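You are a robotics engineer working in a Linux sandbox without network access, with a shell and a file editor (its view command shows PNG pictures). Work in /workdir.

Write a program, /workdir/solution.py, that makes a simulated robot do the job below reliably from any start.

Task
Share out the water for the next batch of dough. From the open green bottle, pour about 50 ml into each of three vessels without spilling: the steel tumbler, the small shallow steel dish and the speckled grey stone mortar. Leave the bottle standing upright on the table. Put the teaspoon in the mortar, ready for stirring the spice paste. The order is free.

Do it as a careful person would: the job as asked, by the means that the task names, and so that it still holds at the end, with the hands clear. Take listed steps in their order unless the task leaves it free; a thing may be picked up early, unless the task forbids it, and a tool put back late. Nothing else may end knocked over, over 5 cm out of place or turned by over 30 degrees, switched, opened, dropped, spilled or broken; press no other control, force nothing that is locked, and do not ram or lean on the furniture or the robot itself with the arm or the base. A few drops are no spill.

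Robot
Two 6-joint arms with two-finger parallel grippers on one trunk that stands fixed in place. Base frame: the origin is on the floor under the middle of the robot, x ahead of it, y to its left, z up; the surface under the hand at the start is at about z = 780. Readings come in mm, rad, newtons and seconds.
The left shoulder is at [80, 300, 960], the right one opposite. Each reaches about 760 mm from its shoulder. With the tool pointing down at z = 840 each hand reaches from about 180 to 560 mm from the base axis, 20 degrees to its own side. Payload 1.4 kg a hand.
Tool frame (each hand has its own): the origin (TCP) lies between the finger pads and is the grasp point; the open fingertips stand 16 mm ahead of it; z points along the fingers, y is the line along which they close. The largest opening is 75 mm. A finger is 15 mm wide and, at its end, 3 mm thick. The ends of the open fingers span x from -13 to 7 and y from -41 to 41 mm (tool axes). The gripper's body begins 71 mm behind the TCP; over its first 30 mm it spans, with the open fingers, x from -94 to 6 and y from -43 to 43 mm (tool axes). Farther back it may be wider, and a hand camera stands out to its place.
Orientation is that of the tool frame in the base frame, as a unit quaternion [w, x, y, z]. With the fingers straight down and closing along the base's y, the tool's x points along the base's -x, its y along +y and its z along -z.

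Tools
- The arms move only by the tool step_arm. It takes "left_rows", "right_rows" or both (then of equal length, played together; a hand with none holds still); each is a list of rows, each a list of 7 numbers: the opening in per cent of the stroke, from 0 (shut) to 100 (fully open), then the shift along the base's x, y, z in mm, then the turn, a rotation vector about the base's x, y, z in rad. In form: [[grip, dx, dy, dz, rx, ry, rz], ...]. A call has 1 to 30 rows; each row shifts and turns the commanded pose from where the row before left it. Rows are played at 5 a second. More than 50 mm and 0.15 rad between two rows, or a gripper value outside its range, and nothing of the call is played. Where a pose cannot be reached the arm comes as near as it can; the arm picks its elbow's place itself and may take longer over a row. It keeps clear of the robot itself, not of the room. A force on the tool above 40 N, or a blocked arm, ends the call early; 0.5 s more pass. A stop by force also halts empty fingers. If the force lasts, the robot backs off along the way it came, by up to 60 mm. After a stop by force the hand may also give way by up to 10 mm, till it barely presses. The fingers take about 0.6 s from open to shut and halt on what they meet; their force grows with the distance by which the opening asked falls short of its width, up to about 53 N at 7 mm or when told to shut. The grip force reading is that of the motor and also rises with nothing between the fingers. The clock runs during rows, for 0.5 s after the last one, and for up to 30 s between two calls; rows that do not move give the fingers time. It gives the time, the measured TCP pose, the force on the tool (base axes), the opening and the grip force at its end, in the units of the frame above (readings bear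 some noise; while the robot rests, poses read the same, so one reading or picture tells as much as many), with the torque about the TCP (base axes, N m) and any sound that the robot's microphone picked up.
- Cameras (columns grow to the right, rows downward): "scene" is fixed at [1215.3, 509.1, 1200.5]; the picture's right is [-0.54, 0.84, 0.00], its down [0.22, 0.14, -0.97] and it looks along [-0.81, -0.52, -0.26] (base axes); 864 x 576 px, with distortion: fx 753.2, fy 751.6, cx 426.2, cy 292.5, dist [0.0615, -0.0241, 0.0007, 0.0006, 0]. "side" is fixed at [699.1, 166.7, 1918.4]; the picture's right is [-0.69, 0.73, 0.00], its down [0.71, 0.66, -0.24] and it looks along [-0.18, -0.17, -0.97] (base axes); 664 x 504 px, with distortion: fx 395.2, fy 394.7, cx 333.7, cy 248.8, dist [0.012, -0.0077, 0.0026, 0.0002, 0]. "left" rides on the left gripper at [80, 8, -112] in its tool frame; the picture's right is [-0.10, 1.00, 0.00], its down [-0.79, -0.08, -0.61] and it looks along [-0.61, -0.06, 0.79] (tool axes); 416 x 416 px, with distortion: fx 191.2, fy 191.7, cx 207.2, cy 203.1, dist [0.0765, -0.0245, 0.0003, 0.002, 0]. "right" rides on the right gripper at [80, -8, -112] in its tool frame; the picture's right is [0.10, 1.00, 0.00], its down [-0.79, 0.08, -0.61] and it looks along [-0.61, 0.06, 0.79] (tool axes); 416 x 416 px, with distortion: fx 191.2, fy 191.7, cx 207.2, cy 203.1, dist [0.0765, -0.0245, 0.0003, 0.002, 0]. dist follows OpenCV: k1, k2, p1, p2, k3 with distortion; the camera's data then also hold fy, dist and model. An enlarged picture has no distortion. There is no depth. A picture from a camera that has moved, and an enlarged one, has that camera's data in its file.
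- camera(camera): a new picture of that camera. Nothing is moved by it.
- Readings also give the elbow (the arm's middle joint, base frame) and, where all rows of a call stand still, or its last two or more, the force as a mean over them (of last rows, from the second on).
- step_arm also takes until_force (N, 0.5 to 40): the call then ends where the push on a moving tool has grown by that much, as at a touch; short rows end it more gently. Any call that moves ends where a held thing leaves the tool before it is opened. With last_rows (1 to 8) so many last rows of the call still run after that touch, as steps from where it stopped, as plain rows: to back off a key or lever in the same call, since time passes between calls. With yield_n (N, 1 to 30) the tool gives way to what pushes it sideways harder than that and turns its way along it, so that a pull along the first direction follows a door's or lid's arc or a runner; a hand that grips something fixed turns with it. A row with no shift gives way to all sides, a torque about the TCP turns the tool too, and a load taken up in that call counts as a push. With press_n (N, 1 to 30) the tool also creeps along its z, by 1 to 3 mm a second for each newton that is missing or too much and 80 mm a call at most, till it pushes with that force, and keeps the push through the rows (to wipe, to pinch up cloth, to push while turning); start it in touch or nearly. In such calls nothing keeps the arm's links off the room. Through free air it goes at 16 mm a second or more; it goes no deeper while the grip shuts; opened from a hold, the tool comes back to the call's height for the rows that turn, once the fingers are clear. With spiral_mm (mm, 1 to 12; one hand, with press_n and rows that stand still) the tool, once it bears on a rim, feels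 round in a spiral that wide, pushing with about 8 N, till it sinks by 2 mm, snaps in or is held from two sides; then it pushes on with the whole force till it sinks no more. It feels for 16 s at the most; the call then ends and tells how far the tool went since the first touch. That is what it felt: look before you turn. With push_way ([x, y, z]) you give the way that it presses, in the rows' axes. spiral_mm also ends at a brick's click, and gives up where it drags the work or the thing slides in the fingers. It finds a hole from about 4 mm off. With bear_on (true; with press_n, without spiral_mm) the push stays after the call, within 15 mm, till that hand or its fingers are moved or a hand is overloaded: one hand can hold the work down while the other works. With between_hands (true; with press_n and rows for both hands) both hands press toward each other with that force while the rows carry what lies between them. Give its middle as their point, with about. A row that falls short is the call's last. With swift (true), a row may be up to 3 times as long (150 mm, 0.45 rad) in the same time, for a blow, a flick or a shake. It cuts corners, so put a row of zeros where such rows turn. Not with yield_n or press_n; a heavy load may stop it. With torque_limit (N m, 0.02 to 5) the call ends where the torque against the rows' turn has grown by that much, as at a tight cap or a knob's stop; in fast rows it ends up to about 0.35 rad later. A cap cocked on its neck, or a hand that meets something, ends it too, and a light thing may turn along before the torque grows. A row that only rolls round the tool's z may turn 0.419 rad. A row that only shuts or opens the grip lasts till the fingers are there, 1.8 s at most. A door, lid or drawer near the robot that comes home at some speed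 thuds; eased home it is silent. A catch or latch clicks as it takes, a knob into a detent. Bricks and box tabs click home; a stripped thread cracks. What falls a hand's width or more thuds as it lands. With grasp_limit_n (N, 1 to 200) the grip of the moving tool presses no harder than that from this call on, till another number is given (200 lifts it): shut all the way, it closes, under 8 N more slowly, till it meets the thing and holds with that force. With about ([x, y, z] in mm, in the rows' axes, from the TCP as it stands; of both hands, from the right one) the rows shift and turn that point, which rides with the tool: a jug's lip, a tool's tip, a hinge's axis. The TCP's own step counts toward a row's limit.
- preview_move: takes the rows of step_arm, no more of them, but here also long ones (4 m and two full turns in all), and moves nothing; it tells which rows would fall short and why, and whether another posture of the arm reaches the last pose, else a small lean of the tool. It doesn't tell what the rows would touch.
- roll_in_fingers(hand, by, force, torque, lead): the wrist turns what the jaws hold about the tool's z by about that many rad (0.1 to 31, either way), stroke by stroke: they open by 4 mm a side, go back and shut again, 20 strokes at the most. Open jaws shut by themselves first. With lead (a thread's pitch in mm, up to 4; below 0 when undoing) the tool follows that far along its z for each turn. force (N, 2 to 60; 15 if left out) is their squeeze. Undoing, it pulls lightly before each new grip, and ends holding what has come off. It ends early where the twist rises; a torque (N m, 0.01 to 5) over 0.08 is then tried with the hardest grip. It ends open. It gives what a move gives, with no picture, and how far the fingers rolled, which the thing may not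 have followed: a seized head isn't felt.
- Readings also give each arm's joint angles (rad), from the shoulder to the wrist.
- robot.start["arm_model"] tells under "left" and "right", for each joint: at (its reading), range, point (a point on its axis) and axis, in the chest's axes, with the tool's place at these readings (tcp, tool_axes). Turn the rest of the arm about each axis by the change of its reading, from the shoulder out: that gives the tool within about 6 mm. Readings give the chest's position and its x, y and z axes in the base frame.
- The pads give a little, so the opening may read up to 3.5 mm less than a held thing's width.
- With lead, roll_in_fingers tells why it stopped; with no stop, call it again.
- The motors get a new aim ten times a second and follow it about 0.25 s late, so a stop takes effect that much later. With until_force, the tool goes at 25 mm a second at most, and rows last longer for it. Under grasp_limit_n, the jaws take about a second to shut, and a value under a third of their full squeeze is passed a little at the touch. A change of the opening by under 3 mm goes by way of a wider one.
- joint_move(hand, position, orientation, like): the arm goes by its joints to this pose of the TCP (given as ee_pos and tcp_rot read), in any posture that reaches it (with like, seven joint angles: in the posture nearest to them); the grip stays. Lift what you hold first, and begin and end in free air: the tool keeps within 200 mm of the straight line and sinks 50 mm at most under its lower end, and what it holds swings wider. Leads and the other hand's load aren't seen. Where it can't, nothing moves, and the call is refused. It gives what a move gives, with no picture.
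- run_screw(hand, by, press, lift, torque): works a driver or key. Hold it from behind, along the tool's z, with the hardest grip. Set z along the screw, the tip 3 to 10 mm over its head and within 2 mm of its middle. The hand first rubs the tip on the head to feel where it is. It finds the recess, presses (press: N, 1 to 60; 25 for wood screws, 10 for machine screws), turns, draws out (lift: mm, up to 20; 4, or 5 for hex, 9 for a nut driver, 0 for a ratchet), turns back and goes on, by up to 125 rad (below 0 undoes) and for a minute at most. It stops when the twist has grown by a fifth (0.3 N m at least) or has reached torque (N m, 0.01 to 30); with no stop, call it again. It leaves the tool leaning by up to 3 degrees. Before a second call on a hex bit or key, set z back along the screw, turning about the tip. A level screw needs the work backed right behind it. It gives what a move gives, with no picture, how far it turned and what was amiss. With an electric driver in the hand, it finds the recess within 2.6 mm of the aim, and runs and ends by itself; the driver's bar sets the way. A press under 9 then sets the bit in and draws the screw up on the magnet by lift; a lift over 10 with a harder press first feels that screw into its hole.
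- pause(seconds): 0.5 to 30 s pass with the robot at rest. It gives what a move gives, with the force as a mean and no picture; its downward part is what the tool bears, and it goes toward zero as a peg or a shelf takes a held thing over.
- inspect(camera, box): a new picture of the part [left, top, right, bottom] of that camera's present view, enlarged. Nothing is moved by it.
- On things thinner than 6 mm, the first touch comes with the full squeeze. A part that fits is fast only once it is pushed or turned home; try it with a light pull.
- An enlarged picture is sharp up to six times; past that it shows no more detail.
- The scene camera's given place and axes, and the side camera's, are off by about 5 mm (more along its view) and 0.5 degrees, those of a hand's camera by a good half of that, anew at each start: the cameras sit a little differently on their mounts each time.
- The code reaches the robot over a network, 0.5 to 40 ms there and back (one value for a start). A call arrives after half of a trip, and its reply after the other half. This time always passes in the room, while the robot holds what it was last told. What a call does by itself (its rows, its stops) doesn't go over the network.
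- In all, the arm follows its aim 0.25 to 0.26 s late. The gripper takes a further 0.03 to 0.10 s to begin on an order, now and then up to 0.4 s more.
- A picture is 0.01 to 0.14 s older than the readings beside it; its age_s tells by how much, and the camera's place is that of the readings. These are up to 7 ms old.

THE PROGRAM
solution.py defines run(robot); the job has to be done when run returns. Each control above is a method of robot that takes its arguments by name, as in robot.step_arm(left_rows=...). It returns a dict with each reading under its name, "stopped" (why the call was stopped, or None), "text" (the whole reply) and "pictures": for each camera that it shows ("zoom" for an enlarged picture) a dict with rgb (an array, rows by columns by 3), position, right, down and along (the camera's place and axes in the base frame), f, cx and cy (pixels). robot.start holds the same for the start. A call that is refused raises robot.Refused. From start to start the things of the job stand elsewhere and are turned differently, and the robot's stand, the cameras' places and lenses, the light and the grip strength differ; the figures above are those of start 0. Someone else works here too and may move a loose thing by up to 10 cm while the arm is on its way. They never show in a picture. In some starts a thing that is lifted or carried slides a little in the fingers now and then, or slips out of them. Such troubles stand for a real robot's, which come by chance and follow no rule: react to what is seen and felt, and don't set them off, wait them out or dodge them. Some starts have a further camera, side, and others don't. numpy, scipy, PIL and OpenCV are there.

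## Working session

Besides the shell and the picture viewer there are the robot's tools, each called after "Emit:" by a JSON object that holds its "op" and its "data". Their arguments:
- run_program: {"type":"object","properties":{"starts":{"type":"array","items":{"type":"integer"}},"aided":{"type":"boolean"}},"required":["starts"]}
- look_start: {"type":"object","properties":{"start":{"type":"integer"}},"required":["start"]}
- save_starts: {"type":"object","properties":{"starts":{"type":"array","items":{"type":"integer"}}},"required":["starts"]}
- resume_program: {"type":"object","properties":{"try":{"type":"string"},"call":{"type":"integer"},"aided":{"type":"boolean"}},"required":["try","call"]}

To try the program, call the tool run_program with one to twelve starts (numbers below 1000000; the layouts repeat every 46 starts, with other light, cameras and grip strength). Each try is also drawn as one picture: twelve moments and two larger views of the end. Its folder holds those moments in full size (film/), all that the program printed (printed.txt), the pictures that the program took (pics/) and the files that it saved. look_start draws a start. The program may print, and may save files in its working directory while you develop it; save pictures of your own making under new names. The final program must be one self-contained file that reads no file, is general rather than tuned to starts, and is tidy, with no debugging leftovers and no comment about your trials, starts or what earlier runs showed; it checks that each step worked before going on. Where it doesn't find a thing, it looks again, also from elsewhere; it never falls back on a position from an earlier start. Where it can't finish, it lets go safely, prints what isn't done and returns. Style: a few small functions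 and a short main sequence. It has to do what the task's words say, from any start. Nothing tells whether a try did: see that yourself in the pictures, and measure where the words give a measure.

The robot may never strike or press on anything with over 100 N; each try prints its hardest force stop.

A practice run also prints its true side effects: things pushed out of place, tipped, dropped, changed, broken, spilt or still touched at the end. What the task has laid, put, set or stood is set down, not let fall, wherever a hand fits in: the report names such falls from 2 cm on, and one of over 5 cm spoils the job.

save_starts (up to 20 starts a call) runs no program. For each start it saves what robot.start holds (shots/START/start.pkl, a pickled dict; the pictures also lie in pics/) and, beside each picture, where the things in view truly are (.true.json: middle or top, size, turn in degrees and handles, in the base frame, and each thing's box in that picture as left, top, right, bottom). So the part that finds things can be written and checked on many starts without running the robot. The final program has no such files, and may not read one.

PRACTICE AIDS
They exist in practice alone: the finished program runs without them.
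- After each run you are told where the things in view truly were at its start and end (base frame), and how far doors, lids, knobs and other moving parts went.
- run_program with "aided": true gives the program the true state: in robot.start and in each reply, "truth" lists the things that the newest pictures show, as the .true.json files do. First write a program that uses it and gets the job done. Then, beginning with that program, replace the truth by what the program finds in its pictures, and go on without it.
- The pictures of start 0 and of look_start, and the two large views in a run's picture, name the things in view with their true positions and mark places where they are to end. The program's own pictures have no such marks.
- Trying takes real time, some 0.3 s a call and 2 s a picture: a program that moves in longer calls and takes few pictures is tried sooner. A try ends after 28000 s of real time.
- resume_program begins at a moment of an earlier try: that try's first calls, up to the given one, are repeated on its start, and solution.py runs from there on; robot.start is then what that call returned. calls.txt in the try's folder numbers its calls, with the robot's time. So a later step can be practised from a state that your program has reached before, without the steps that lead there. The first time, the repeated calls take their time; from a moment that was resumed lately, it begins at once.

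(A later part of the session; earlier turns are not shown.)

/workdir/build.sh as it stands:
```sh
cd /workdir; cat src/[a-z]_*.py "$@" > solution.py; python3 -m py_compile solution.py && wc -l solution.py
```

```bash
cd /workdir; cat src/f_job.py
```

```text
# ---------------------------------------------------------------- taking the bottle and standing it down

BODY, NECK = shift(3, 0, 112) @ turn("y", 96), shift(-2, 0, 246) @ turn("y", 130)
YAWS = turn("z", np.arange(-180, 180, 10))
ENOUGH = 12.0


def way_in(tools):
    """From above and behind, along the fingers to each grasp, and straight up."""
    back = tools @ shift(z=-75)
    return np.stack([shift(z=80) @ back, back, tools, shift(z=130) @ tools], -3)


def best_grasps(arm, spots, grip, blocks):
    """For a bottle on each spot: the ease of the best grasp, the bottle's pose turned to suit it, and how strained
    the arm is by a bent wrist or a stretched elbow."""
    poses = shift(*spots.T)[:, None] @ YAWS
    eases, joints = arm.ease(way_in(poses @ grip), blocks), arm.joints_for(poses @ grip)
    strain = 0.06 * np.abs(joints[..., 4]) + 0.15 * np.maximum(100 - joints[..., 2], 0)
    best = range(len(spots)), (eases - strain).argmax(1)
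    return eases[best], poses[best], strain[best]


def grasp_ease(kitchen, arm, grip):
    return best_grasps(arm, kitchen.things["bottle"].pose[None, :3, 3], grip, kitchen.blocks("bottle"))[0][0]


def lift_bottle(kitchen, arm, grip):
    bottle = kitchen.things["bottle"]
    bottle.pose = best_grasps(arm, bottle.pose[None, :3, 3], grip, kitchen.blocks("bottle"))[1][0]
    facing = bottle.pose[:3, :3].copy()
    kitchen.park(arm.other)
    kitchen.go_to(arm, way_in(bottle.pose @ grip)[0])
    for up, back in ((80, 75), (0, 75), (0, 52), (0, 32)):
        arm.move(shift(z=up) @ bottle.pose @ grip @ shift(z=-back))
        arm.settle()
        if kitchen.examine(arm, "bottle") > 25:
            raise Trouble("the bottle has been moved")
        bottle.pose[:3, :3] = facing
    for back in (32, 16, 0):
        arm.move(bottle.pose @ grip @ shift(z=-back), speed=60)
        arm.settle(2.5)
    arm.jaws(0, grasp_limit_n=40)
    if not (60 < arm.opening < 74 if grip is BODY else 25 < arm.opening < 45):
        raise Trouble("the fingers missed the bottle")
    arm.bottle, arm.span = inv(grip), arm.opening
    kitchen.standing.remove("bottle")
    arm.move(shift(z=130) @ bottle.pose @ grip, speed=110)
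    arm.settle(6)


def standing_grip(arm):
    """The tool's pose over the spot where it stands the bottle down. If the bottle has slid so that the hand would
    meet the table first, it is let lean a little."""
    leans = np.arange(0, 12, 2.0)
    grips = shift(z=0.55 * leans) @ turn("y", leans) @ inv(arm.bottle)
    lowest = (place_balls(grips, HAND_BALLS) @ [0, 0, 1, -1]).min(1)
    return grips[np.minimum(lowest, ENOUGH + 1).argmax()]


def free_stand(kitchen, arm, taker):
    """A free spot for the bottle: one where taker can grasp its body, or else one out of the spoon's way."""
    blocks, (spots, free) = kitchen.blocks(), kitchen.free_spots(24, 37)
    eases, poses, strain = best_grasps(arm, spots, standing_grip(arm), blocks)
    merit = 0.15 * np.minimum(free, 70) - strain - 0.01 * norm(spots - arm.tool[:3, 3], axis=1)
    if taker:
        taken, _, strain = best_grasps(taker, spots, BODY, blocks)
        eases, merit = np.minimum(eases, taken), merit - strain
    else:
        for name in kitchen.standing & {"spoon", "mortar"}:
            thing = kitchen.things[name].pose[:3, 3]
            merit += 0.08 * np.minimum(norm(spots - thing, axis=1), 250)
            merit -= 8 * (gap_between(place_balls(poses, BOTTLE_BALLS), sight_line(kitchen.scene()[:3, 3], thing)) < 60)
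    if eases.max(initial=-1) < 0:
        raise Trouble("no free spot for the bottle")
    return poses[(merit + np.minimum(eases, 22) + 9 * np.minimum(eases, ENOUGH)).argmax()]


def let_go_bottle(kitchen, arm):
    kitchen.things["bottle"].pose = shift(*(arm.tool @ arm.bottle)[:2, 3], TABLE)
    kitchen.standing.add("bottle")
    arm.bottle = None
    arm.jaws(100)
    arm.move(*way_in(arm.tools(arm.goal))[1::-1], speed=90)


def stand_bottle(kitchen, arm, taker=None):
    pose = free_stand(kitchen, arm, taker)
    kitchen.park(arm.other)
    kitchen.go_to(arm, shift(z=130) @ pose @ standing_grip(arm))
    for up in (130, 25):
        arm.move(shift(z=up) @ pose @ standing_grip(arm), speed=110)
        arm.settle()
        kitchen.examine_grip(arm)
    for up in (12, -8):
        arm.move(shift(z=up) @ pose @ standing_grip(arm), speed=35)
    arm.relax()
    let_go_bottle(kitchen, arm)
    kitchen.examine(arm, "bottle")


def sits_badly(arm):
    slide = arm.bottle @ BODY
    return norm([slide[0, 3] / 32, slide[2, 3] / 14, bearing(slide[0, 2], slide[0, 0]) / 13]) > 1


def take_bottle(kitchen, arm):
    """Get the bottle's body squarely into this hand, first standing it on a handier spot if need be."""
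    for holder in kitchen.arms:
        if holder.bottle is not None and (holder is not arm or sits_badly(arm)):
            stand_bottle(kitchen, holder, arm)
    if arm.bottle is None and grasp_ease(kitchen, arm, BODY) < ENOUGH:
        best, helper, grip = max(((grasp_ease(kitchen, helper, grip) + 5 * (helper is arm), helper, grip)
                                  for helper in kitchen.arms for grip in (NECK, BODY)), key=lambda choice: choice[0])
        if best < 5:
            raise Trouble("no hand can get at the bottle")
        lift_bottle(kitchen, helper, grip)
        stand_bottle(kitchen, helper, arm)
    if arm.bottle is None:
        lift_bottle(kitchen, arm, BODY)


# ---------------------------------------------------------------- measuring the water

LEVELS, LEVEL_VOLUMES = (0, 5, 11, 71), (0, 13, 36, 274)


def water_level(kitchen, view, rough):
    """The height of the water over the bottle's foot, from the ring that its surface draws: brighter under the far
    half of the ring, greyer under the near half."""
    bottle = copy(kitchen.things["bottle"])
    poses = shift(*combinations(range(-4, 5), range(-4, 5), range(-8, 9))) @ rough
    bottle.pose, bottle.doubt = poses[bottle.likeness(view, poses).argmax()], (3, 3, 3, 0.6, 0.6, 0)
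    adjust(kitchen.errors, [(view, bottle, bottle.pose)], learn=False, reach=3)
    heights = np.arange(1, 72, 0.25)
    middles, score = place(bottle.pose, heights[:, None] * [0, 0, 1]), 0
    x, y, _ = view.pose[:3, 3] - middles[0]
    for half, shade in ((0, (1, 0.4, -0.67)), (180, (1, 0, 0))):
        arc = turn("z", bearing(y, x) + half + np.linspace(-60, 60, 60))[:, :3, 0]
        ring = middles[:, None] + np.interp(heights, (0, 4, 10), (28, 32, 34.8))[:, None, None] * arc
        strip = np.log(np.maximum(sample(view.image, view.project(ring)) @ shade, 0.05))
        score += np.tanh(-80 * ndimage.gaussian_filter1d(strip, 2.4, axis=0, order=1)).mean(1)
    return heights[(score * (heights > 3.5)).argmax()]


def gauge(kitchen, arm):
    """Hold the bottle upright before the cameras, and read its water till two likely readings agree."""
    volumes, (least, most) = [], kitchen.likely_water
    for aside, lift in ((90, 210), (140, 170), (40, 240)):
        pose = shift(540, aside * arm.side, TABLE + lift) @ turn("z", -15 * arm.side)
        water = place(pose, [(0, 0, 40)])
        kitchen.watch(arm, (pose @ inv(arm.bottle))[None], water + 70 * arm.side * np.array([0, -1, 0]), water[0] + [-30, -240 * arm.side, 60])
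        arm.settle(6)
        kitchen.examine_grip(arm)
        pose = arm.tool @ arm.bottle
        views = kitchen.pictures([arm.other], place(pose, [(0, 0, 30)]), 62, detail=0.5)
        read = np.interp([water_level(kitchen, view, pose) for view in views], LEVELS, LEVEL_VOLUMES)
        volumes = np.sort([*volumes, *read[(read > least) & (read < most)]])
        if np.diff(volumes).min(initial=np.inf) < 9.5:
            volume = volumes[np.diff(volumes).argmin():][:2].mean()
            kitchen.likely_water = max(volume - 75, 10), volume + 12
            return volume
    raise Trouble("the water level cannot be read")


# ---------------------------------------------------------------- pouring

DOSE, VESSELS = 50.0, ("mortar", "tumbler", "dish")
TILTS = (115, 105, 101.8, 100.3, 98.8, 97.5, 96.4, 95.6, 94.8, 93.95, 93, 91.9, 90.9)
TILT_VOLUMES = (5, 18, 27, 35, 45, 54, 65, 80, 100, 123, 150, 178, 206)


def tilt_for(volume):
    """The tilt of the bottle at which this much water stays in it."""
    return np.interp(volume, TILT_VOLUMES, TILTS)


def water_left(water, times, tilts, lead, longer):
    """What stays in the bottle after it went through these tilts, each truly lead degrees more, and kept the last
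    some seconds longer. As over a weir, the flow grows with the tilt beyond that at which the water rests."""
    for angle in np.interp(np.arange(times[0] + 0.05, times[-1] + longer, 0.1), times, tilts):
        water = water - 0.1 * np.interp(water, (20, 100), (1.2, 5.2)) * np.maximum(angle + lead - tilt_for(water), 0) ** 1.5
    return water


def tipped(lip, spin, angle):
    """The bottle's pose when tipped about its lip toward the x of lip; short of level it is held higher."""
    rise = np.interp(angle, (70, 83, 89), (140, 55, 0))
    return shift(z=rise) @ lip @ shift(-6) @ turn("y", angle) @ shift(-15, 0, -254) @ turn("z", spin)


def plan_pour(kitchen, arm, name, steepest):
    """The best way to pour into a vessel: its ease, the lip's pose in the vessel's frame, the bottle's spin, and the
    arm's posture. At a spin of a right angle, a swing of the bottle between the pads does not change its tilt."""
    vessel, grip = kitchen.things[name], BODY if arm.bottle is None else inv(arm.bottle)
    heading, spin, height = combinations(np.arange(-180, 180, 10), np.arange(-135, 136, 15), (22, 34, 48, 65))
    lips = shift(z=vessel.height + height) @ turn("z", heading)
    tools = tipped((vessel.pose @ lips)[:, None], spin[:, None], np.array([70, 83, 89, steepest])) @ grip
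    joints = arm.joints_for(tools[:, 2])
    load = place_balls(inv(grip), BOTTLE_BALLS)
    eases = arm.ease(tools, kitchen.blocks("bottle"), load)
    eases = np.minimum(eases, 22) * (0.3 + 0.7 * ramp(joints[:, 2], 20, 65))
    merit = eases - 0.2 * height - (16 if steepest < 100 else 4) * np.abs(np.cos(np.radians(spin))) - 0.04 * np.abs(joints[:, 4])
    if name in kitchen.leads:
        merit -= 0.3 * np.minimum(np.abs(joints - kitchen.leads[name][1]).max(1), 25)
    merit += 3 * np.minimum(eases, 8)
    best = max(np.argsort(-merit)[:150], key=lambda k: merit[k] - 16 * kitchen.blindness(arm, name, arm.balls(joints[k], load)))
    return eases[best], lips[best], spin[best], joints[best]


def fitness_to_pour(kitchen, arm, name):
    """Ranks the arms: able to fill this vessel, holding the bottle already, able to fill the rest, to grasp."""
    able = {other: min(plan_pour(kitchen, arm, other, 104)[0], ENOUGH) for other in VESSELS if other in kitchen.standing - kitchen.done}
    return able[name], arm.bottle is not None, min(able.values()), "bottle" in kitchen.standing and grasp_ease(kitchen, arm, BODY)


def let_run(arm, tools, water, goal, lead):
    """Tip the level bottle in steps till the reckoned water is down to a goal. Returns the times and the tool's poses."""
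    aim, left, times, poses = 89, water, [], []
    while left > goal and len(times) < 30:
        short = min(tilt_for(goal) + 1.2, tilt_for(left) + 1.6) - lead - tilt(arm.tool @ arm.bottle)
        aim = min(aim + max(min(short, 1), short - 1.8) * (short > 0.25), tilt_for(goal) + 4)
        arm.move(*tools(aim), speed=18)
        times.append(arm.reading["t"])
        poses.append(arm.tool)
        left = water_left(water, times, tilt(poses @ arm.bottle), lead, 0.7)
    return times, poses


def tip(kitchen, arm, name, lip, spin, goal, lead):
    """Line the level bottle up with a vessel by the pictures, let it run and take it away.
    Returns the times and tilts that it went through, or None if it could not be lined up."""
    def tools(*angles):
        return tipped(place_of_vessel @ lip, spin, np.array(angles, float)) @ inv(arm.bottle)

    vessel = kitchen.things[name]
    place_of_vessel, aim = vessel.pose, 83
    kitchen.watch_vessel(arm, tools(70, 83, 89, tilt_for(goal)), name)
    arm.settle(8)
    try:
        for _ in range(4):
            arm.move(*tools(aim), speed=90)
            arm.settle(3.5)
            kitchen.examine_grip(arm, name, learn=name not in kitchen.leads)
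            miss = norm(place(arm.tool @ arm.bottle - tipped(vessel.pose @ lip, spin, aim), [(0, 0, 254)]))
            if miss > 35 or sits_badly(arm):
                return None
            place_of_vessel = vessel.pose
            if aim == 89 and miss < 8:
                break
            aim = 89
        else:
            return None
        water, kitchen.water = kitchen.water, None
        times, poses = let_run(arm, tools, water, goal, lead)
        arm.move(*tools(89), speed=50)
        kitchen.examine_grip(arm)
        return times, tilt(poses @ arm.bottle)
    finally:
        if not arm.slipped:
            arm.move(*tools(min(aim, 88), 83, 70), speed=120)


def pour(kitchen, name):
    """Pour one dose in a few goes, each of some two thirds of what is still due. The water read after each go tells
    by how much the bottle's true tilt leads the reckoned one, for as long as the arm keeps to that posture."""
    kitchen.need(name, *["bottle"] * all(arm.bottle is None for arm in kitchen.arms))
    arm = max(kitchen.arms, key=lambda arm: fitness_to_pour(kitchen, arm, name))
    for _ in range(10):
        take_bottle(kitchen, arm)
        water = kitchen.water = kitchen.water or gauge(kitchen, arm)
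        due = water - kitchen.targets.setdefault(name, max(water - DOSE, 14))
        if due < 4.5:
            return
        room, lip, spin, joints = plan_pour(kitchen, arm, name, tilt_for(water - due) + 2)
        if room < 3:
            raise Trouble(f"no room to pour into the {name}")
        lead, posture = kitchen.leads.get(name, (0.7, np.inf))
        doubt = 0.1 + 0.3 * ramp(np.abs(joints - posture).max(), 5, 45)
        course = tip(kitchen, arm, name, lip, spin, water - min(due, 3.5 + 0.65 * due), lead + doubt)
        if course:
            kitchen.water, leads = gauge(kitchen, arm), lead + np.linspace(-2, 2, 81)
            misfits = np.hypot((water_left(water, *course, leads, 0.35) - kitchen.water) / 3, (leads - lead) / (0.15 + doubt))
            kitchen.leads[name] = leads[misfits.argmin()], joints
    raise Trouble(f"the {name} did not get its full share")
```

```bash
cd /workdir; cat src/g_spoon.py
```

```text
# ---------------------------------------------------------------- the teaspoon

PINCH, TIGHT = 30.0, 7.0


def spoon_grips():
    """Tool poses in the spoon's frame, with the fingertips on the table beside the handle: as they reach it, as they
    hold it (a spoon met at an angle swings into line when the fingers shut), and how awkward each is."""
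    along, facing, lean, skew = combinations((-90, -55), (0, 180), (-46, -38, -28, -15, 0, 14, 26), (0, -30, 30))
    finger = turn("y", 180 + lean) @ shift(-3, 0, -15.5)
    return (shift(along) @ turn("z", facing + skew) @ finger, shift(along) @ turn("z", facing) @ finger,
            0.06 * np.abs(lean - 10) + 0.25 * np.abs(skew))


REACHES, HOLDS, AWKWARD = spoon_grips()


def pick_eases(arm, tools, blocks):
    """The ease of coming down to each tool pose; the fingertips are meant to touch the table."""
    blocks, tools = {**blocks, "table": block(GRID_X > -1e3, TABLE - 22)}, tools[..., None, :, :]
    return np.minimum(arm.ease(shift(z=np.array([50, 80])) @ tools, blocks), arm.ease(tools, blocks, opening=PINCH))


def way_to_rest(tools):
    return np.stack([shift(z=95) @ tools, tools, shift(z=25) @ tools @ shift(z=-35)], -3)


def best_rests(kitchen, arm, holds):
    """For each hold, the best way to lean the spoon into the mortar: its ease, and the spoon's pose in the mortar's frame."""
    heading, slope, roll = combinations(np.arange(0, 360, 15), (44, 52, 62, 75), np.arange(-120, 121, 30))
    rests = turn("z", heading) @ shift(np.interp(slope, (44, 62), (18, 0)), 0, 26) @ turn("y", slope) @ turn("x", roll) @ shift(-23, 0, -9)
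    tools = kitchen.things["mortar"].pose @ rests @ holds[:, None]
    eases = arm.ease(way_to_rest(tools), kitchen.blocks("spoon"), opening=PINCH)
    best = (np.minimum(eases, 14) - 0.12 * np.abs(slope - 50) - 0.05 * np.abs(roll) - 0.5 * kitchen.risk(tools[..., :3, 3])).argmax(1)
    return eases[range(len(best)), best], rests[best]


def best_pick(kitchen, limits):
    """The best arm and grip for the spoon where it lies, given a further limit on the ease of each: (ease, arm, grip)."""
    tools = kitchen.things["spoon"].pose @ REACHES
    eases = np.minimum([pick_eases(arm, tools, kitchen.blocks("spoon")) for arm in kitchen.arms], limits)
    arm, grip = np.unravel_index((np.minimum(eases, 14) - AWKWARD + 20 * (eases >= TIGHT)).argmax(), eases.shape)
    return eases[arm, grip], kitchen.arms[arm], grip


def touch_table(arm, tool):
    """Come down on a pose at which the fingertips touch the table, and rest there lightly."""
    arm.move(shift(z=14) @ tool, speed=90)
    arm.settle(2.5)
    arm.move(shift(z=5) @ tool, speed=30)
    push, lag = arm.push, max(arm.tool[2, 3] - tool[2, 3] - 7, 0)
    for depth in range(1, 23, 3):
        arm.move(shift(z=-depth) @ tool, speed=30)
        if arm.tool[2, 3] > tool[2, 3] - depth + lag + 6 or abs(arm.push - push) > 14:
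            break


def lift_spoon(kitchen, arm, grip):
    spoon = kitchen.things["spoon"]
    kitchen.park(arm.other)
    kitchen.go_to(arm, shift(z=80) @ spoon.pose @ REACHES[grip])
    for up in (80, 55):
        arm.move(shift(z=up) @ spoon.pose @ REACHES[grip])
        arm.settle()
        if kitchen.examine(arm, "spoon") > 25:
            raise Trouble("the spoon has been moved")
    arm.jaws(PINCH / 0.75)
    touch_table(arm, spoon.pose @ REACHES[grip])
    arm.jaws(0, grasp_limit_n=35)
    arm.move(shift(z=90) @ spoon.pose @ REACHES[grip], speed=90)
    if not 1 < arm.opening < 14:
        raise Trouble("the spoon is not in the fingers")
    arm.spoon = inv(HOLDS[grip])
    kitchen.standing.remove("spoon")


def free_beds(kitchen, arm, hold):
    """Poses in which an arm can lay the spoon on the bare cloth, nearest to its last place first, and their eases."""
    blocks, spots = kitchen.blocks("spoon"), kitchen.free_spots(36, 12, "spoon")[0]
    spots = spots[np.argsort(norm(spots - kitchen.things["spoon"].pose[:3, 3], axis=1) + 30 * kitchen.risk(spots))]
    poses = (shift(*spots.T)[:, None] @ YAWS[::2] @ shift(47)).reshape(-1, 4, 4)
    beside = {**blocks, "table": block(~kitchen.bare | (kitchen.inland < 30), TABLE)}
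    eases = np.minimum(pick_eases(arm, poses @ hold, blocks), clearance(beside, place_balls(poses, SPOON_BALLS)))
    if not (eases > ENOUGH).any():
        raise Trouble("no free spot for the spoon")
    return poses[eases > ENOUGH][:1500], eases[eases > ENOUGH][:1500]


def lay_spoon(kitchen, arm, pose):
    tool = pose @ inv(arm.spoon)
    kitchen.park(arm.other)
    kitchen.go_to(arm, shift(z=80) @ tool)
    touch_table(arm, tool)
    arm.relax()
    arm.spoon, kitchen.things["spoon"].pose = None, pose
    kitchen.standing.add("spoon")
    arm.jaws(PINCH / 0.75)
    arm.move(shift(z=80) @ tool, speed=90)
    arm.jaws(100)


def lay_spoon_handy(kitchen, limits):
    """Move the spoon to a free spot, turned so that it can go from there into the mortar."""
    room, arm, grip = best_pick(kitchen, ROOMY)
    if room < 3:
        raise Trouble("no hand can get at the spoon")
    poses, eases = free_beds(kitchen, arm, HOLDS[grip])
    onward = np.max([np.minimum(pick_eases(taker, poses[:, None] @ REACHES[limit > TIGHT], kitchen.blocks("spoon")),
                                (limit - AWKWARD)[limit > TIGHT]).max(1, initial=0) for taker, limit in zip(kitchen.arms, limits)], 0)
    if onward.max() < 3:
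        raise Trouble("no handy spot for the spoon")
    lift_spoon(kitchen, arm, grip)
    lay_spoon(kitchen, arm, poses[np.minimum(np.minimum(eases, onward), 15).argmax()])


def take_spoon(kitchen):
    kitchen.need("spoon", "mortar")
    limits = [best_rests(kitchen, arm, HOLDS)[0] for arm in kitchen.arms]
    if best_pick(kitchen, limits)[0] < TIGHT:
        lay_spoon_handy(kitchen, limits)
    room, arm, grip = best_pick(kitchen, limits)
    if room < 0:
        raise Trouble("no way to get the spoon into the mortar")
    lift_spoon(kitchen, arm, grip)
    return arm


def spoon_in_mortar(kitchen):
    """Whether two cameras show the spoon's handle leaning on the mortar's rim. If need be, each hand takes a better look."""
    mortar, spoon, views = kitchen.things["mortar"], kitchen.things["spoon"], {}
    heading, rim, skew, slope = combinations(range(0, 360, 3), (44, 48, 52), range(-30, 31, 6), range(40, 65, 4))
    leans = turn("z", heading) @ shift(-rim, 0, 88) @ turn("z", skew) @ turn("y", slope) @ shift(63, 0, -7)
    for idle in (None, *kitchen.arms):
        if idle:
            kitchen.watch_vessel(idle, idle.tools(idle.mirrored(PARK))[None], "mortar")
        watchers = [arm for arm in kitchen.arms if arm is not idle]
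        views.update({view.arm: view for view in kitchen.pictures(watchers, place(mortar.pose, mortar.core), 90)})
        adjust(kitchen.errors, kitchen.find_again("mortar", views.values()) or kitchen.lose("mortar"))
        if len(views) > 1 and np.sort([spoon.trace(view, mortar.pose @ leans, -45) for view in views.values()], 0)[-2].max() > 0.3:
            return True
    return False


def examine_spoon(kitchen, arm):
    """Find how the spoon now sits in the fingers: it may have slid, or have rolled onto its edge as they shut."""
    def score(grips):
        return sum(spoon.trace(view, arm.tool @ grips) for view in views)

    spoon, held, handle = kitchen.things["spoon"], arm.spoon, shift(-80, 0, 5) @ turn("y", -8)
    views = kitchen.picture(arm) + kitchen.pictures([arm.other], place(arm.tool @ held, spoon.points), 50)
    rolls = (0, -90, 90) if arm.opening < 5 else [0]
    arm.spoon = max((best_slide(held @ handle @ turn("x", roll) @ inv(handle), score) for roll in rolls), key=score)
    if step_sizes(steps_between(np.array([held, arm.spoon])))[0] > 45:
        raise Trouble("the spoon has shifted in the fingers")


def lower_spoon(kitchen, arm):
    """Line the held spoon up over the mortar by the pictures, lower it in and let go."""
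    mortar = kitchen.things["mortar"]
    rest = best_rests(kitchen, arm, inv(arm.spoon)[None])[1][0]
    kitchen.watch_vessel(arm, way_to_rest(mortar.pose @ rest @ inv(arm.spoon)), "mortar")
    arm.settle()
    if kitchen.examine(arm.other, "mortar") > 20:
        raise Trouble("the mortar has been moved")
    examine_spoon(kitchen, arm)
    above, down, away = way_to_rest(mortar.pose @ rest @ inv(arm.spoon))
    for tool in (above, shift(z=25) @ down):
        arm.move(tool, speed=90)
        arm.settle(3)
    for depth in (2, 8, 14):
        arm.move(shift(z=-depth) @ down, speed=40)
        if arm.tool[2, 3] < down[2, 3] + 3:
            break
    arm.relax()
    arm.spoon = None
    arm.jaws(PINCH / 0.75)
    arm.move(away, above, speed=90)
    arm.jaws(100)
    kitchen.fixtures["spoon's handle"] = block(disc(*mortar.pose[:2, 3], 90), TABLE + 125)


def put_spoon(kitchen):
    kitchen.need("mortar")
    arm = next((arm for arm in kitchen.arms if arm.spoon is not None), None)
    if not arm and "spoon" not in kitchen.standing and spoon_in_mortar(kitchen):
        return
    lower_spoon(kitchen, arm or take_spoon(kitchen))
    if not spoon_in_mortar(kitchen):
        raise Trouble("the spoon is not to be seen in the mortar")


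# ---------------------------------------------------------------- the job

def rise(arm):
    """Take the hand up from its starting place, to where nothing on the table reaches."""
    up = shift(z=95) @ arm.tool
    arm.move(up, shift(*up[:2, 3], 1095) @ turn("y", 140))


def back_off(kitchen, arm):
    """After trouble: note a load that has slipped, let go of a bottle that is at the table already, and bring an
    empty hand up into free air."""
    arm.wait(0.5)
    if arm.slipped:
        height = np.interp(arm.opening, (20, 33, 43, 62), (254, 240, 223, 203))
        arm.bottle, arm.span = arm.bottle @ shift(z=inv(arm.bottle)[2, 3] - height), arm.opening
    if arm.bottle is not None:
        arm.restate(arm.joints + arm.bias)
        foot = (arm.tool @ arm.bottle)[2, 3] - TABLE
        if foot < 25 or arm.opening < 20:
            arm.move(shift(z=-np.clip(foot + 5, 0, 30)) @ arm.tool, speed=35)
            let_go_bottle(kitchen, arm)
    if arm.opening < 1:
        arm.spoon = None
    if not arm.loaded:
        arm.jaws(100 if arm.tool[2, 3] > TABLE + 40 else PINCH / 0.75)
        if arm.tool[2, 3] < TABLE + 280:
            back = arm.tool @ shift(z=-60)
            arm.move(back, shift(z=70) @ back, speed=90)
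        arm.jaws(100)


def leave_bottle(kitchen):
    for arm in kitchen.arms:
        if arm.bottle is not None:
            stand_bottle(kitchen, arm)
    kitchen.need("bottle")


def clear_hands(kitchen):
    for arm in kitchen.arms:
        if arm.spoon is not None:
            lay_spoon(kitchen, arm, free_beds(kitchen, arm, inv(arm.spoon))[0][0])
        kitchen.park(arm)


def attempt(kitchen, name, step, *details):
    for tries in range(10):
        try:
            for arm in kitchen.arms if tries else ():
                back_off(kitchen, arm)
            if tries in (4, 7):
                kitchen.survey(set())
            step(kitchen, *details)
            kitchen.done.add(name)
            return
        except (Trouble, kitchen.robot.Refused) as trouble:
            print(f"{name}: {trouble}")
    print(f"Not done: {name}")


def run(robot):
    kitchen = Kitchen(robot)
    for arm in kitchen.arms:
        rise(arm)
    attempt(kitchen, "look round", Kitchen.need, *kitchen.things)
    for name in VESSELS:
        attempt(kitchen, name, pour, name)
    attempt(kitchen, "bottle", leave_bottle)
    attempt(kitchen, "spoon", put_spoon)
    attempt(kitchen, "clear hands", clear_hands)
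```

```bash
cd /workdir; sh build.sh dev/hook.py; ls runs | tail -5
```

```text
1595 solution.py
017_start32
017_start8
018_start26
019_start26
020_start26
```

Emit:
{"op": "run_program", "data": {"starts": [26,30,34,25,48,51], "aided": true}}

```text
start 26: the program ran to its end; ended at 610 s after 473 calls; force stops 0; side effects: none; picture: runs/021_start26/film.png
truly, at the start (base frame, mm): green water bottle middle [411.0, -142.0, 907.0], turned -165.0 degrees; steel tumbler middle [586.0, -127.0, 828.0], turned -41.0 degrees; small steel dish middle [391.0, 57.0, 795.0], turned 165.0 degrees; mortar middle [456.0, -530.0, 825.0], turned 52.0 degrees; work table top [805.0, 300.0, 780.0], turned -90.0 degrees; teaspoon middle [321.0, -264.0, 787.0], turned -99.0 degrees; bottle cap middle [330.0, -90.0, 789.0], turned -90.0 degrees; striped board middle [672.0, 309.0, 788.0], turned -73.0 degrees; hanging ring middle [622.0, 463.0, 785.0], turned to -0.4 degrees (shut -1.0, open 100.0); dough strand middle [710.0, 305.0, 798.0]; kitchen scale tare button middle [654.0, -505.0, 799.0], slid to -0.0 (shut 0.0, open 2.0); kitchen scale middle [740.0, -450.0, 789.0], turned -90.0 degrees; dough scrap middle [726.0, 34.0, 794.0]; dough lump middle [780.0, 88.0, 812.0]; dough ring middle [824.0, 369.0, 786.0]; dough ring middle [828.0, 344.0, 786.0]
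truly, at the end (base frame, mm): green water bottle middle [547.0, 54.0, 907.0], turned 161.0 degrees; steel tumbler middle [586.0, -127.0, 828.0], turned -41.0 degrees; small steel dish middle [391.0, 57.0, 795.0], turned 165.0 degrees; mortar middle [456.0, -530.0, 825.0], turned 52.0 degrees; work table top [805.0, 300.0, 780.0], turned -90.0 degrees; teaspoon middle [482.0, -502.0, 858.0], turned -134.0 degrees; pail lid middle [600.0, 720.0, 1048.0], turned -90.0 degrees
truly, parts that move: hanging ring turns from -1 (shut) to 100 (open) degrees: -0.4 at the start, -0.4 to -0.4 on the way, -0.4 at the end; kitchen scale tare button slides from 0 (shut) to 2 (open) mm: -0 at the start, -0 to -0 on the way, -0 at the end
610 real 1574 p c Lr 177 m 162 m 120 t 93 Lr t 90 t 77 t 69 d 35 d 16 Lr Sr in=True

start 30: the program ran to its end; ended at 577 s after 439 calls; force stops 0; side effects: none; picture: runs/021_start30/film.png
truly, at the start (base frame, mm): green water bottle middle [404.0, -205.0, 907.0], turned 95.0 degrees; steel tumbler middle [682.0, -135.0, 828.0], turned -104.0 degrees; small steel dish middle [432.0, 38.0, 795.0], turned -64.0 degrees; mortar middle [484.0, -394.0, 825.0], turned -40.0 degrees; work table top [805.0, 350.0, 780.0], turned -90.0 degrees; teaspoon middle [320.0, -358.0, 787.0], turned -77.0 degrees; kitchen scale tare button middle [654.0, -455.0, 799.0], slid to -0.0 (shut 0.0, open 2.0); striped board middle [672.0, 359.0, 788.0], turned -73.0 degrees; hanging ring middle [622.0, 513.0, 785.0], turned to -0.4 degrees (shut -1.0, open 100.0); dough strand middle [710.0, 355.0, 798.0]; bottle cap middle [330.0, -40.0, 789.0], turned -90.0 degrees; kitchen scale middle [740.0, -400.0, 789.0], turned -90.0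 degrees; dough scrap middle [726.0, 84.0, 794.0]; dough lump middle [780.0, 138.0, 812.0]; steel mixing bowl middle [785.0, 98.0, 821.0], turned -90.0 degrees
truly, at the end (base frame, mm): green water bottle middle [540.0, -109.0, 907.0], turned 149.0 degrees; steel tumbler middle [682.0, -135.0, 828.0], turned -104.0 degrees; small steel dish middle [432.0, 38.0, 795.0], turned -64.0 degrees; mortar middle [484.0, -394.0, 825.0], turned -40.0 degrees; work table top [805.0, 350.0, 780.0], turned -90.0 degrees; teaspoon middle [515.0, -416.0, 858.0], turned 149.0 degrees
truly, parts that move: kitchen scale tare button slides from 0 (shut) to 2 (open) mm: -0 at the start, -0 to -0 on the way, -0 at the end; hanging ring turns from -1 (shut) to 100 (open) degrees: -0.4 at the start, -0.4 to -0.4 on the way, -0.4 at the end
577 real 1446 p c Lr 180 m 155 m 133 t 100 tx Lr t 93 t 84 d 55 Lr d 36 Sr in=True

start 34: the program ran to its end; ended at 555 s after 409 calls; force stops 0; side effects: none; picture: runs/021_start34/film.png
truly, at the start (base frame, mm): green water bottle middle [441.0, -154.0, 907.0], turned 144.0 degrees; steel tumbler middle [689.0, -127.0, 828.0], turned 156.0 degrees; small steel dish middle [387.0, 114.0, 795.0], turned 45.0 degrees; mortar middle [456.0, -439.0, 825.0], turned -99.0 degrees; work table top [805.0, 350.0, 780.0], turned -90.0 degrees; teaspoon middle [476.0, -280.0, 787.0], turned -152.0 degrees; bottle cap middle [330.0, -40.0, 789.0], turned -90.0 degrees; striped board middle [672.0, 359.0, 788.0], turned -73.0 degrees; kitchen scale tare button middle [654.0, -455.0, 799.0], slid to -0.0 (shut 0.0, open 2.0); hanging ring middle [622.0, 513.0, 785.0], turned to -0.4 degrees (shut -1.0, open 100.0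); dough strand middle [710.0, 355.0, 798.0]; kitchen scale middle [740.0, -400.0, 789.0], turned -90.0 degrees; dough scrap middle [726.0, 84.0, 794.0]; dough lump middle [780.0, 138.0, 812.0]; steel mixing bowl middle [785.0, 98.0, 821.0], turned -90.0 degrees
truly, at the end (base frame, mm): green water bottle middle [533.0, -39.0, 907.0], turned 159.0 degrees; steel tumbler middle [689.0, -127.0, 828.0], turned 156.0 degrees; small steel dish middle [387.0, 114.0, 795.0], turned 45.0 degrees; mortar middle [456.0, -439.0, 825.0], turned -99.0 degrees; work table top [805.0, 350.0, 780.0], turned -90.0 degrees; teaspoon middle [494.0, -428.0, 858.0], turned -165.0 degrees
truly, parts that move: kitchen scale tare button slides from 0 (shut) to 2 (open) mm: -0 at the start, -0 to -0 on the way, -0 at the end; hanging ring turns from -1 (shut) to 100 (open) degrees: -0.4 at the start, -0.4 to -0.4 on the way, -0.4 at the end
555 real 1443 p c Lr 179 m 149 m 135 m 132 t 101 t 90 t 79 Lr d 45 d 26 Sr in=True

start 25: the program ran to its end; ended at 545 s after 416 calls; force stops 0; side effects: none; picture: runs/021_start25/film.png
truly, at the start (base frame, mm): green water bottle middle [398.0, -225.0, 907.0], turned 173.0 degrees; steel tumbler middle [656.0, -229.0, 828.0], turned -166.0 degrees; small steel dish middle [429.0, -29.0, 795.0], turned 68.0 degrees; mortar middle [515.0, -279.0, 825.0], turned 90.0 degrees; work table top [805.0, 350.0, 780.0], turned -90.0 degrees; teaspoon middle [288.0, -156.0, 787.0], turned -117.0 degrees; kitchen scale tare button middle [654.0, -455.0, 799.0], slid to -0.0 (shut 0.0, open 2.0); striped board middle [672.0, 359.0, 788.0], turned -73.0 degrees; hanging ring middle [622.0, 513.0, 785.0], turned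 to -0.4 degrees (shut -1.0, open 100.0); dough strand middle [710.0, 355.0, 798.0]; bottle cap middle [330.0, -40.0, 789.0], turned -90.0 degrees; kitchen scale middle [740.0, -400.0, 789.0], turned -90.0 degrees; dough scrap middle [726.0, 84.0, 794.0]; dough lump middle [780.0, 138.0, 812.0]; steel mixing bowl middle [785.0, 98.0, 821.0], turned -90.0 degrees
truly, at the end (base frame, mm): green water bottle middle [393.0, 142.0, 907.0], turned 174.0 degrees; steel tumbler middle [656.0, -229.0, 828.0], turned -166.0 degrees; small steel dish middle [429.0, -29.0, 795.0], turned 68.0 degrees; mortar middle [515.0, -279.0, 825.0], turned 90.0 degrees; work table top [805.0, 350.0, 780.0], turned -90.0 degrees; teaspoon middle [546.0, -301.0, 858.0], turned 152.0 degrees
truly, parts that move: kitchen scale tare button slides from 0 (shut) to 2 (open) mm: -0 at the start, -0 to -0 on the way, -0 at the end; hanging ring turns from -1 (shut) to 100 (open) degrees: -0.4 at the start, -0.4 to -0.4 on the way, -0.4 at the end
481 spoon: the spoon has been moved
545 real 1499 p c Lr 183 m 155 m 144 m 127 t 110 t 88 t 76 d 46 d 22 Sr in=True

start 48: the program ran to its end; ended at 553 s after 408 calls; force stops 0; side effects: none; picture: runs/021_start48/film.png
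truly, at the start (base frame, mm): green water bottle middle [711.0, -112.0, 907.0], turned 123.0 degrees; steel tumbler middle [636.0, -33.0, 828.0], turned 24.0 degrees; small steel dish middle [414.0, -37.0, 795.0], turned -69.0 degrees; mortar middle [788.0, -402.0, 825.0], turned 144.0 degrees; work table top [534.0, 463.0, 780.0], turned -45.0 degrees; teaspoon middle [677.0, -366.0, 787.0], turned -135.0 degrees; striped board middle [433.0, 376.0, 788.0], turned -28.0 degrees; dough strand middle [463.0, 400.0, 798.0]; bottle cap middle [474.0, -148.0, 789.0], turned -45.0 degrees; hanging ring middle [289.0, 449.0, 785.0], turned to -0.4 degrees (shut -1.0, open 100.0); dough ring middle [519.0, 510.0, 786.0]; dough ring middle [540.0, 499.0, 786.0]; dough ring middle [499.0, 525.0, 786.0]; dough ring middle [563.0, 490.0, 786.0]; dough ring middle [481.0, 541.0, 786.0]; dough lump middle [666.0, 296.0, 812.0]
truly, at the end (base frame, mm): green water bottle middle [417.0, 131.0, 907.0], turned 144.0 degrees; steel tumbler middle [636.0, -33.0, 828.0], turned 24.0 degrees; small steel dish middle [414.0, -37.0, 795.0], turned -69.0 degrees; mortar middle [788.0, -402.0, 825.0], turned 144.0 degrees; work table top [534.0, 463.0, 780.0], turned -45.0 degrees; teaspoon middle [798.0, -366.0, 857.0], turned -102.0 degrees; pail lid middle [93.0, 615.0, 1048.0], turned -45.0 degrees; white pail middle [93.0, 615.0, 916.0], turned -45.0 degrees; small steel tin lid middle [296.0, 656.0, 846.0], turned -45.0 degrees; pail handle middle [-12.0, 628.0, 982.0], turned to -0.0 degrees (shut 0.0, open 200.0); hanging ring middle [289.0, 449.0, 785.0], turned to -0.4 degrees (shut -1.0, open 100.0); small steel tin middle [296.0, 656.0, 815.0], turned -45.0 degrees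; dough strand middle [463.0, 400.0, 798.0]; striped board middle [433.0, 376.0, 788.0], turned -28.0 degrees
truly, parts that move: hanging ring turns from -1 (shut) to 100 (open) degrees: -0.4 at the start, -0.4 to -0.4 on the way, -0.4 at the end; pail handle turns from 0 (shut) to 200 (open) degrees: -0 at the start, -0 to -0 on the way, -0 at the end; kitchen scale tare button slides from 0 (shut) to 2 (open) mm: -0 at the start, -0 to -0 on the way, -0 at the end
553 real 1431 p c Lr 179 m 159 m 143 m 130 t 98 t 85 t 77 d 43 d 25 Sr Sr in=True

start 51: the program ran to its end; ended at 478 s after 351 calls; force stops 0; side effects: none; picture: runs/021_start51/film.png
truly, at the start (base frame, mm): green water bottle middle [488.0, -239.0, 907.0], turned 89.0 degrees; steel tumbler middle [558.0, -115.0, 828.0], turned -93.0 degrees; small steel dish middle [399.0, 124.0, 795.0], turned -54.0 degrees; mortar middle [410.0, -483.0, 825.0], turned 60.0 degrees; work table top [805.0, 350.0, 780.0], turned -90.0 degrees; teaspoon middle [309.0, -146.0, 787.0], turned 14.0 degrees; bottle cap middle [330.0, -40.0, 789.0], turned -90.0 degrees; striped board middle [672.0, 359.0, 788.0], turned -73.0 degrees; dough strand middle [710.0, 355.0, 798.0]; kitchen scale tare button middle [654.0, -455.0, 799.0], slid to -0.0 (shut 0.0, open 2.0); dough scrap middle [726.0, 84.0, 794.0]; dough lump middle [780.0, 138.0, 812.0]; steel mixing bowl middle [785.0, 98.0, 821.0], turned -90.0 degrees
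truly, at the end (base frame, mm): green water bottle middle [538.0, 37.0, 907.0], turned 137.0 degrees; steel tumbler middle [558.0, -115.0, 828.0], turned -93.0 degrees; small steel dish middle [399.0, 124.0, 795.0], turned -53.0 degrees; mortar middle [410.0, -483.0, 825.0], turned 60.0 degrees; work table top [805.0, 350.0, 780.0], turned -90.0 degrees; teaspoon middle [431.0, -452.0, 857.0], turned -118.0 degrees
truly, parts that move: kitchen scale tare button slides from 0 (shut) to 2 (open) mm: -0 at the start, -0 to -0 on the way, -0 at the end
478 real 1246 p c p c Lr 181 m 161 m 134 t 97 t 88 d 57 d 37 Sr Sr in=True
```

```bash
cd /workdir; for s in 26 25; do echo == $s; grep -E "TIP|GAUGE|PRINT|level" runs/021_start$s/log.txt | cut -c1-330; done; grep -il blocked runs/021_*/calls.txt
```

```text
== 26
96   level None 47.0
96   level left 56.25
103   level None 46.25
103   level left 50.25
103 GAUGE 177.3 eq tilt 91.93 call 69
134 TIP mortar right goal 141.3 lead 1.10 spin -75 head 40 h 48 from 177.3 model 136.0 course [0.0, 1.0, 1.7, 2.5, 3.3, 4.0] [91.73, 92.61, 93.26, 93.26, 93.67, 93.67] call 92
142   level None 42.5
142   level left 43.25
142 GAUGE 162.4 eq tilt 92.51 call 100
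170 TIP mortar right goal 136.1 lead -0.10 spin -75 head 40 h 65 from 162.4 model 115.5 course [0.0, 0.9, 1.7, 2.4, 3.2] [93.27, 94.88, 95.12, 96.07, 96.07] call 123
178   level None 33.0
178   level left 31.5
178 GAUGE 120.3 eq tilt 94.05 call 131
208 TIP tumbler right goal 84.3 lead 1.10 spin -90 head 140 h 34 from 120.3 model 85.3 course [0.0, 0.9, 1.7, 2.5, 3.2, 4.0] [93.16, 94.14, 94.87, 94.87, 95.69, 95.72] call 153
215   level None 26.0
215   level left 24.5
215 GAUGE 92.5 eq tilt 95.10 call 161
296 TIP tumbler right goal 74.6 lead 0.80 spin -90 head 140 h 34 from 92.5 model 74.7 course [0.0, 1.2, 2.1, 2.9, 3.6] [93.73, 95.13, 95.76, 96.2, 96.2] call 228
304   level None 24.0
304   level left 25.25
304 GAUGE 90.0 eq tilt 95.20 call 236
340 TIP tumbler right goal 73.7 lead 0.26 spin -90 head 140 h 65 from 90.0 model 75.4 course [0.0, 1.0, 2.0, 2.9, 3.7] [93.85, 94.75, 95.84, 96.53, 97.03] call 259
347   level None 22.0
347   level left 20.75
347 GAUGE 77.2 eq tilt 95.75 call 267
383 TIP tumbler right goal 70.3 lead 0.25 spin -90 head 150 h 65 from 77.2 model 68.8 course [0.0, 0.9, 1.9, 3.0] [94.35, 95.41, 96.28, 97.23] call 290
391   level None 20.25
391   level left 18.5
391 GAUGE 69.2 eq tilt 96.17 call 298
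430 TIP dish right goal 33.2 lead 1.10 spin -45 head 110 h 48 from 69.2 model 33.1 course [0.0, 1.0, 1.8, 2.6, 3.3, 4.1, 4.8, 5.6, 6.3, 7.1, 7.8] [94.98, 96.45, 96.84, 97.36, 97.82, 98.61, 98.62, 99.36, 100.09, 100.1, 100.95] call 326
437   level None 11.5
437   level left 10.0
437 GAUGE 35.1 eq tilt 100.29 call 334
472 TIP dish right goal 21.3 lead 0.85 spin -45 head 110 h 48 from 35.1 model 20.4 course [0.0, 0.9, 1.9, 2.6, 3.3, 4.1, 5.0, 5.8] [99.56, 100.65, 101.54, 101.93, 102.48, 102.85, 103.58, 104.57] call 359
482   level None 8.25
482   level left 5.0
489   level None 6.5
489   level left 3.75
489 GAUGE 15.9 eq tilt 106.63 call 375
610 PRINT real 1574 p c Lr 177 m 162 m 120 t 93 Lr t 90 t 77 t 69 d 35 d 16 Lr Sr in=True
== 25
104   level None 48.75
104   level left 47.25
104 GAUGE 182.8 eq tilt 91.73 call 61
139 TIP mortar right goal 146.8 lead 1.10 spin -90 head 100 h 65 from 182.8 model 148.2 course [0.0, 0.9, 1.8, 2.7, 3.6, 4.3, 5.0] [89.93, 91.0, 91.73, 92.56, 93.09, 93.09, 93.09] call 91
145   level None 43.25
145   level left 40.75
152   level None 43.0
152   level left 41.0
152 GAUGE 154.5 eq tilt 92.82 call 107
180 TIP mortar right goal 136.9 lead 0.90 spin -90 head 100 h 65 from 154.5 model 135.5 course [0.0, 1.0, 1.9, 2.6, 3.3, 4.0] [91.12, 92.38, 93.29, 93.52, 93.52, 93.52] call 135
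187   level None 39.25
187   level left 37.0
187 GAUGE 143.6 eq tilt 93.23 call 143
215 TIP mortar right goal 133.1 lead 0.65 spin -90 head 100 h 65 from 143.6 model 133.4 course [0.0, 0.9, 1.9] [92.68, 93.42, 94.23] call 162
221   level None 36.75
221   level left 34.0
228   level None 36.0
228   level left 34.0
228 GAUGE 127.2 eq tilt 93.80 call 177
261 TIP tumbler right goal 91.2 lead 1.10 spin 90 head -40 h 48 from 127.2 model 93.0 course [0.0, 0.9, 1.6, 2.3, 3.1, 3.8] [93.18, 94.53, 94.79, 94.79, 95.12, 95.12] call 200
273   level None 30.75
273   level left 28.5
273 GAUGE 109.9 eq tilt 94.43 call 209
308 TIP tumbler right goal 85.2 lead 0.35 spin 90 head -40 h 48 from 109.9 model 84.4 course [0.0, 0.9, 1.7, 2.4, 3.1] [94.3, 96.08, 96.07, 96.07, 96.07] call 233
315   level None 24.5
315   level left 23.5
315 GAUGE 87.6 eq tilt 95.30 call 241
347 TIP tumbler right goal 77.4 lead 0.30 spin 90 head -40 h 48 from 87.6 model 76.4 course [0.0, 0.7, 1.4] [96.26, 96.62, 96.62] call 261
355   level None 22.0
355   level left 20.25
355 GAUGE 76.2 eq tilt 95.80 call 269
392 TIP dish right goal 40.2 lead 1.10 spin -60 head 80 h 48 from 76.2 model 40.5 course [0.0, 0.9, 1.7, 2.4, 3.1, 3.8, 4.5, 5.3, 6.0, 6.7] [94.87, 96.09, 96.79, 96.76, 96.96, 97.58, 98.18, 98.58, 99.21, 99.64] call 296
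399   level None 14.5
399   level left 12.5
399 GAUGE 45.9 eq tilt 98.67 call 304
430 TIP dish right goal 29.6 lead 0.55 spin -60 head 80 h 48 from 45.9 model 29.7 course [0.0, 0.9, 1.6, 2.3, 3.0, 3.8, 4.5] [98.31, 99.66, 100.06, 100.41, 101.04, 101.66, 102.04] call 328
437   level None 10.75
437   level left 7.5
445   level None 8.25
445   level left 7.25
445 GAUGE 22.1 eq tilt 103.54 call 344
481 PRINT spoon: the spoon has been moved
545 PRINT real 1499 p c Lr 183 m 155 m 144 m 127 t 110 t 88 t 76 d 46 d 22 Sr in=True
```

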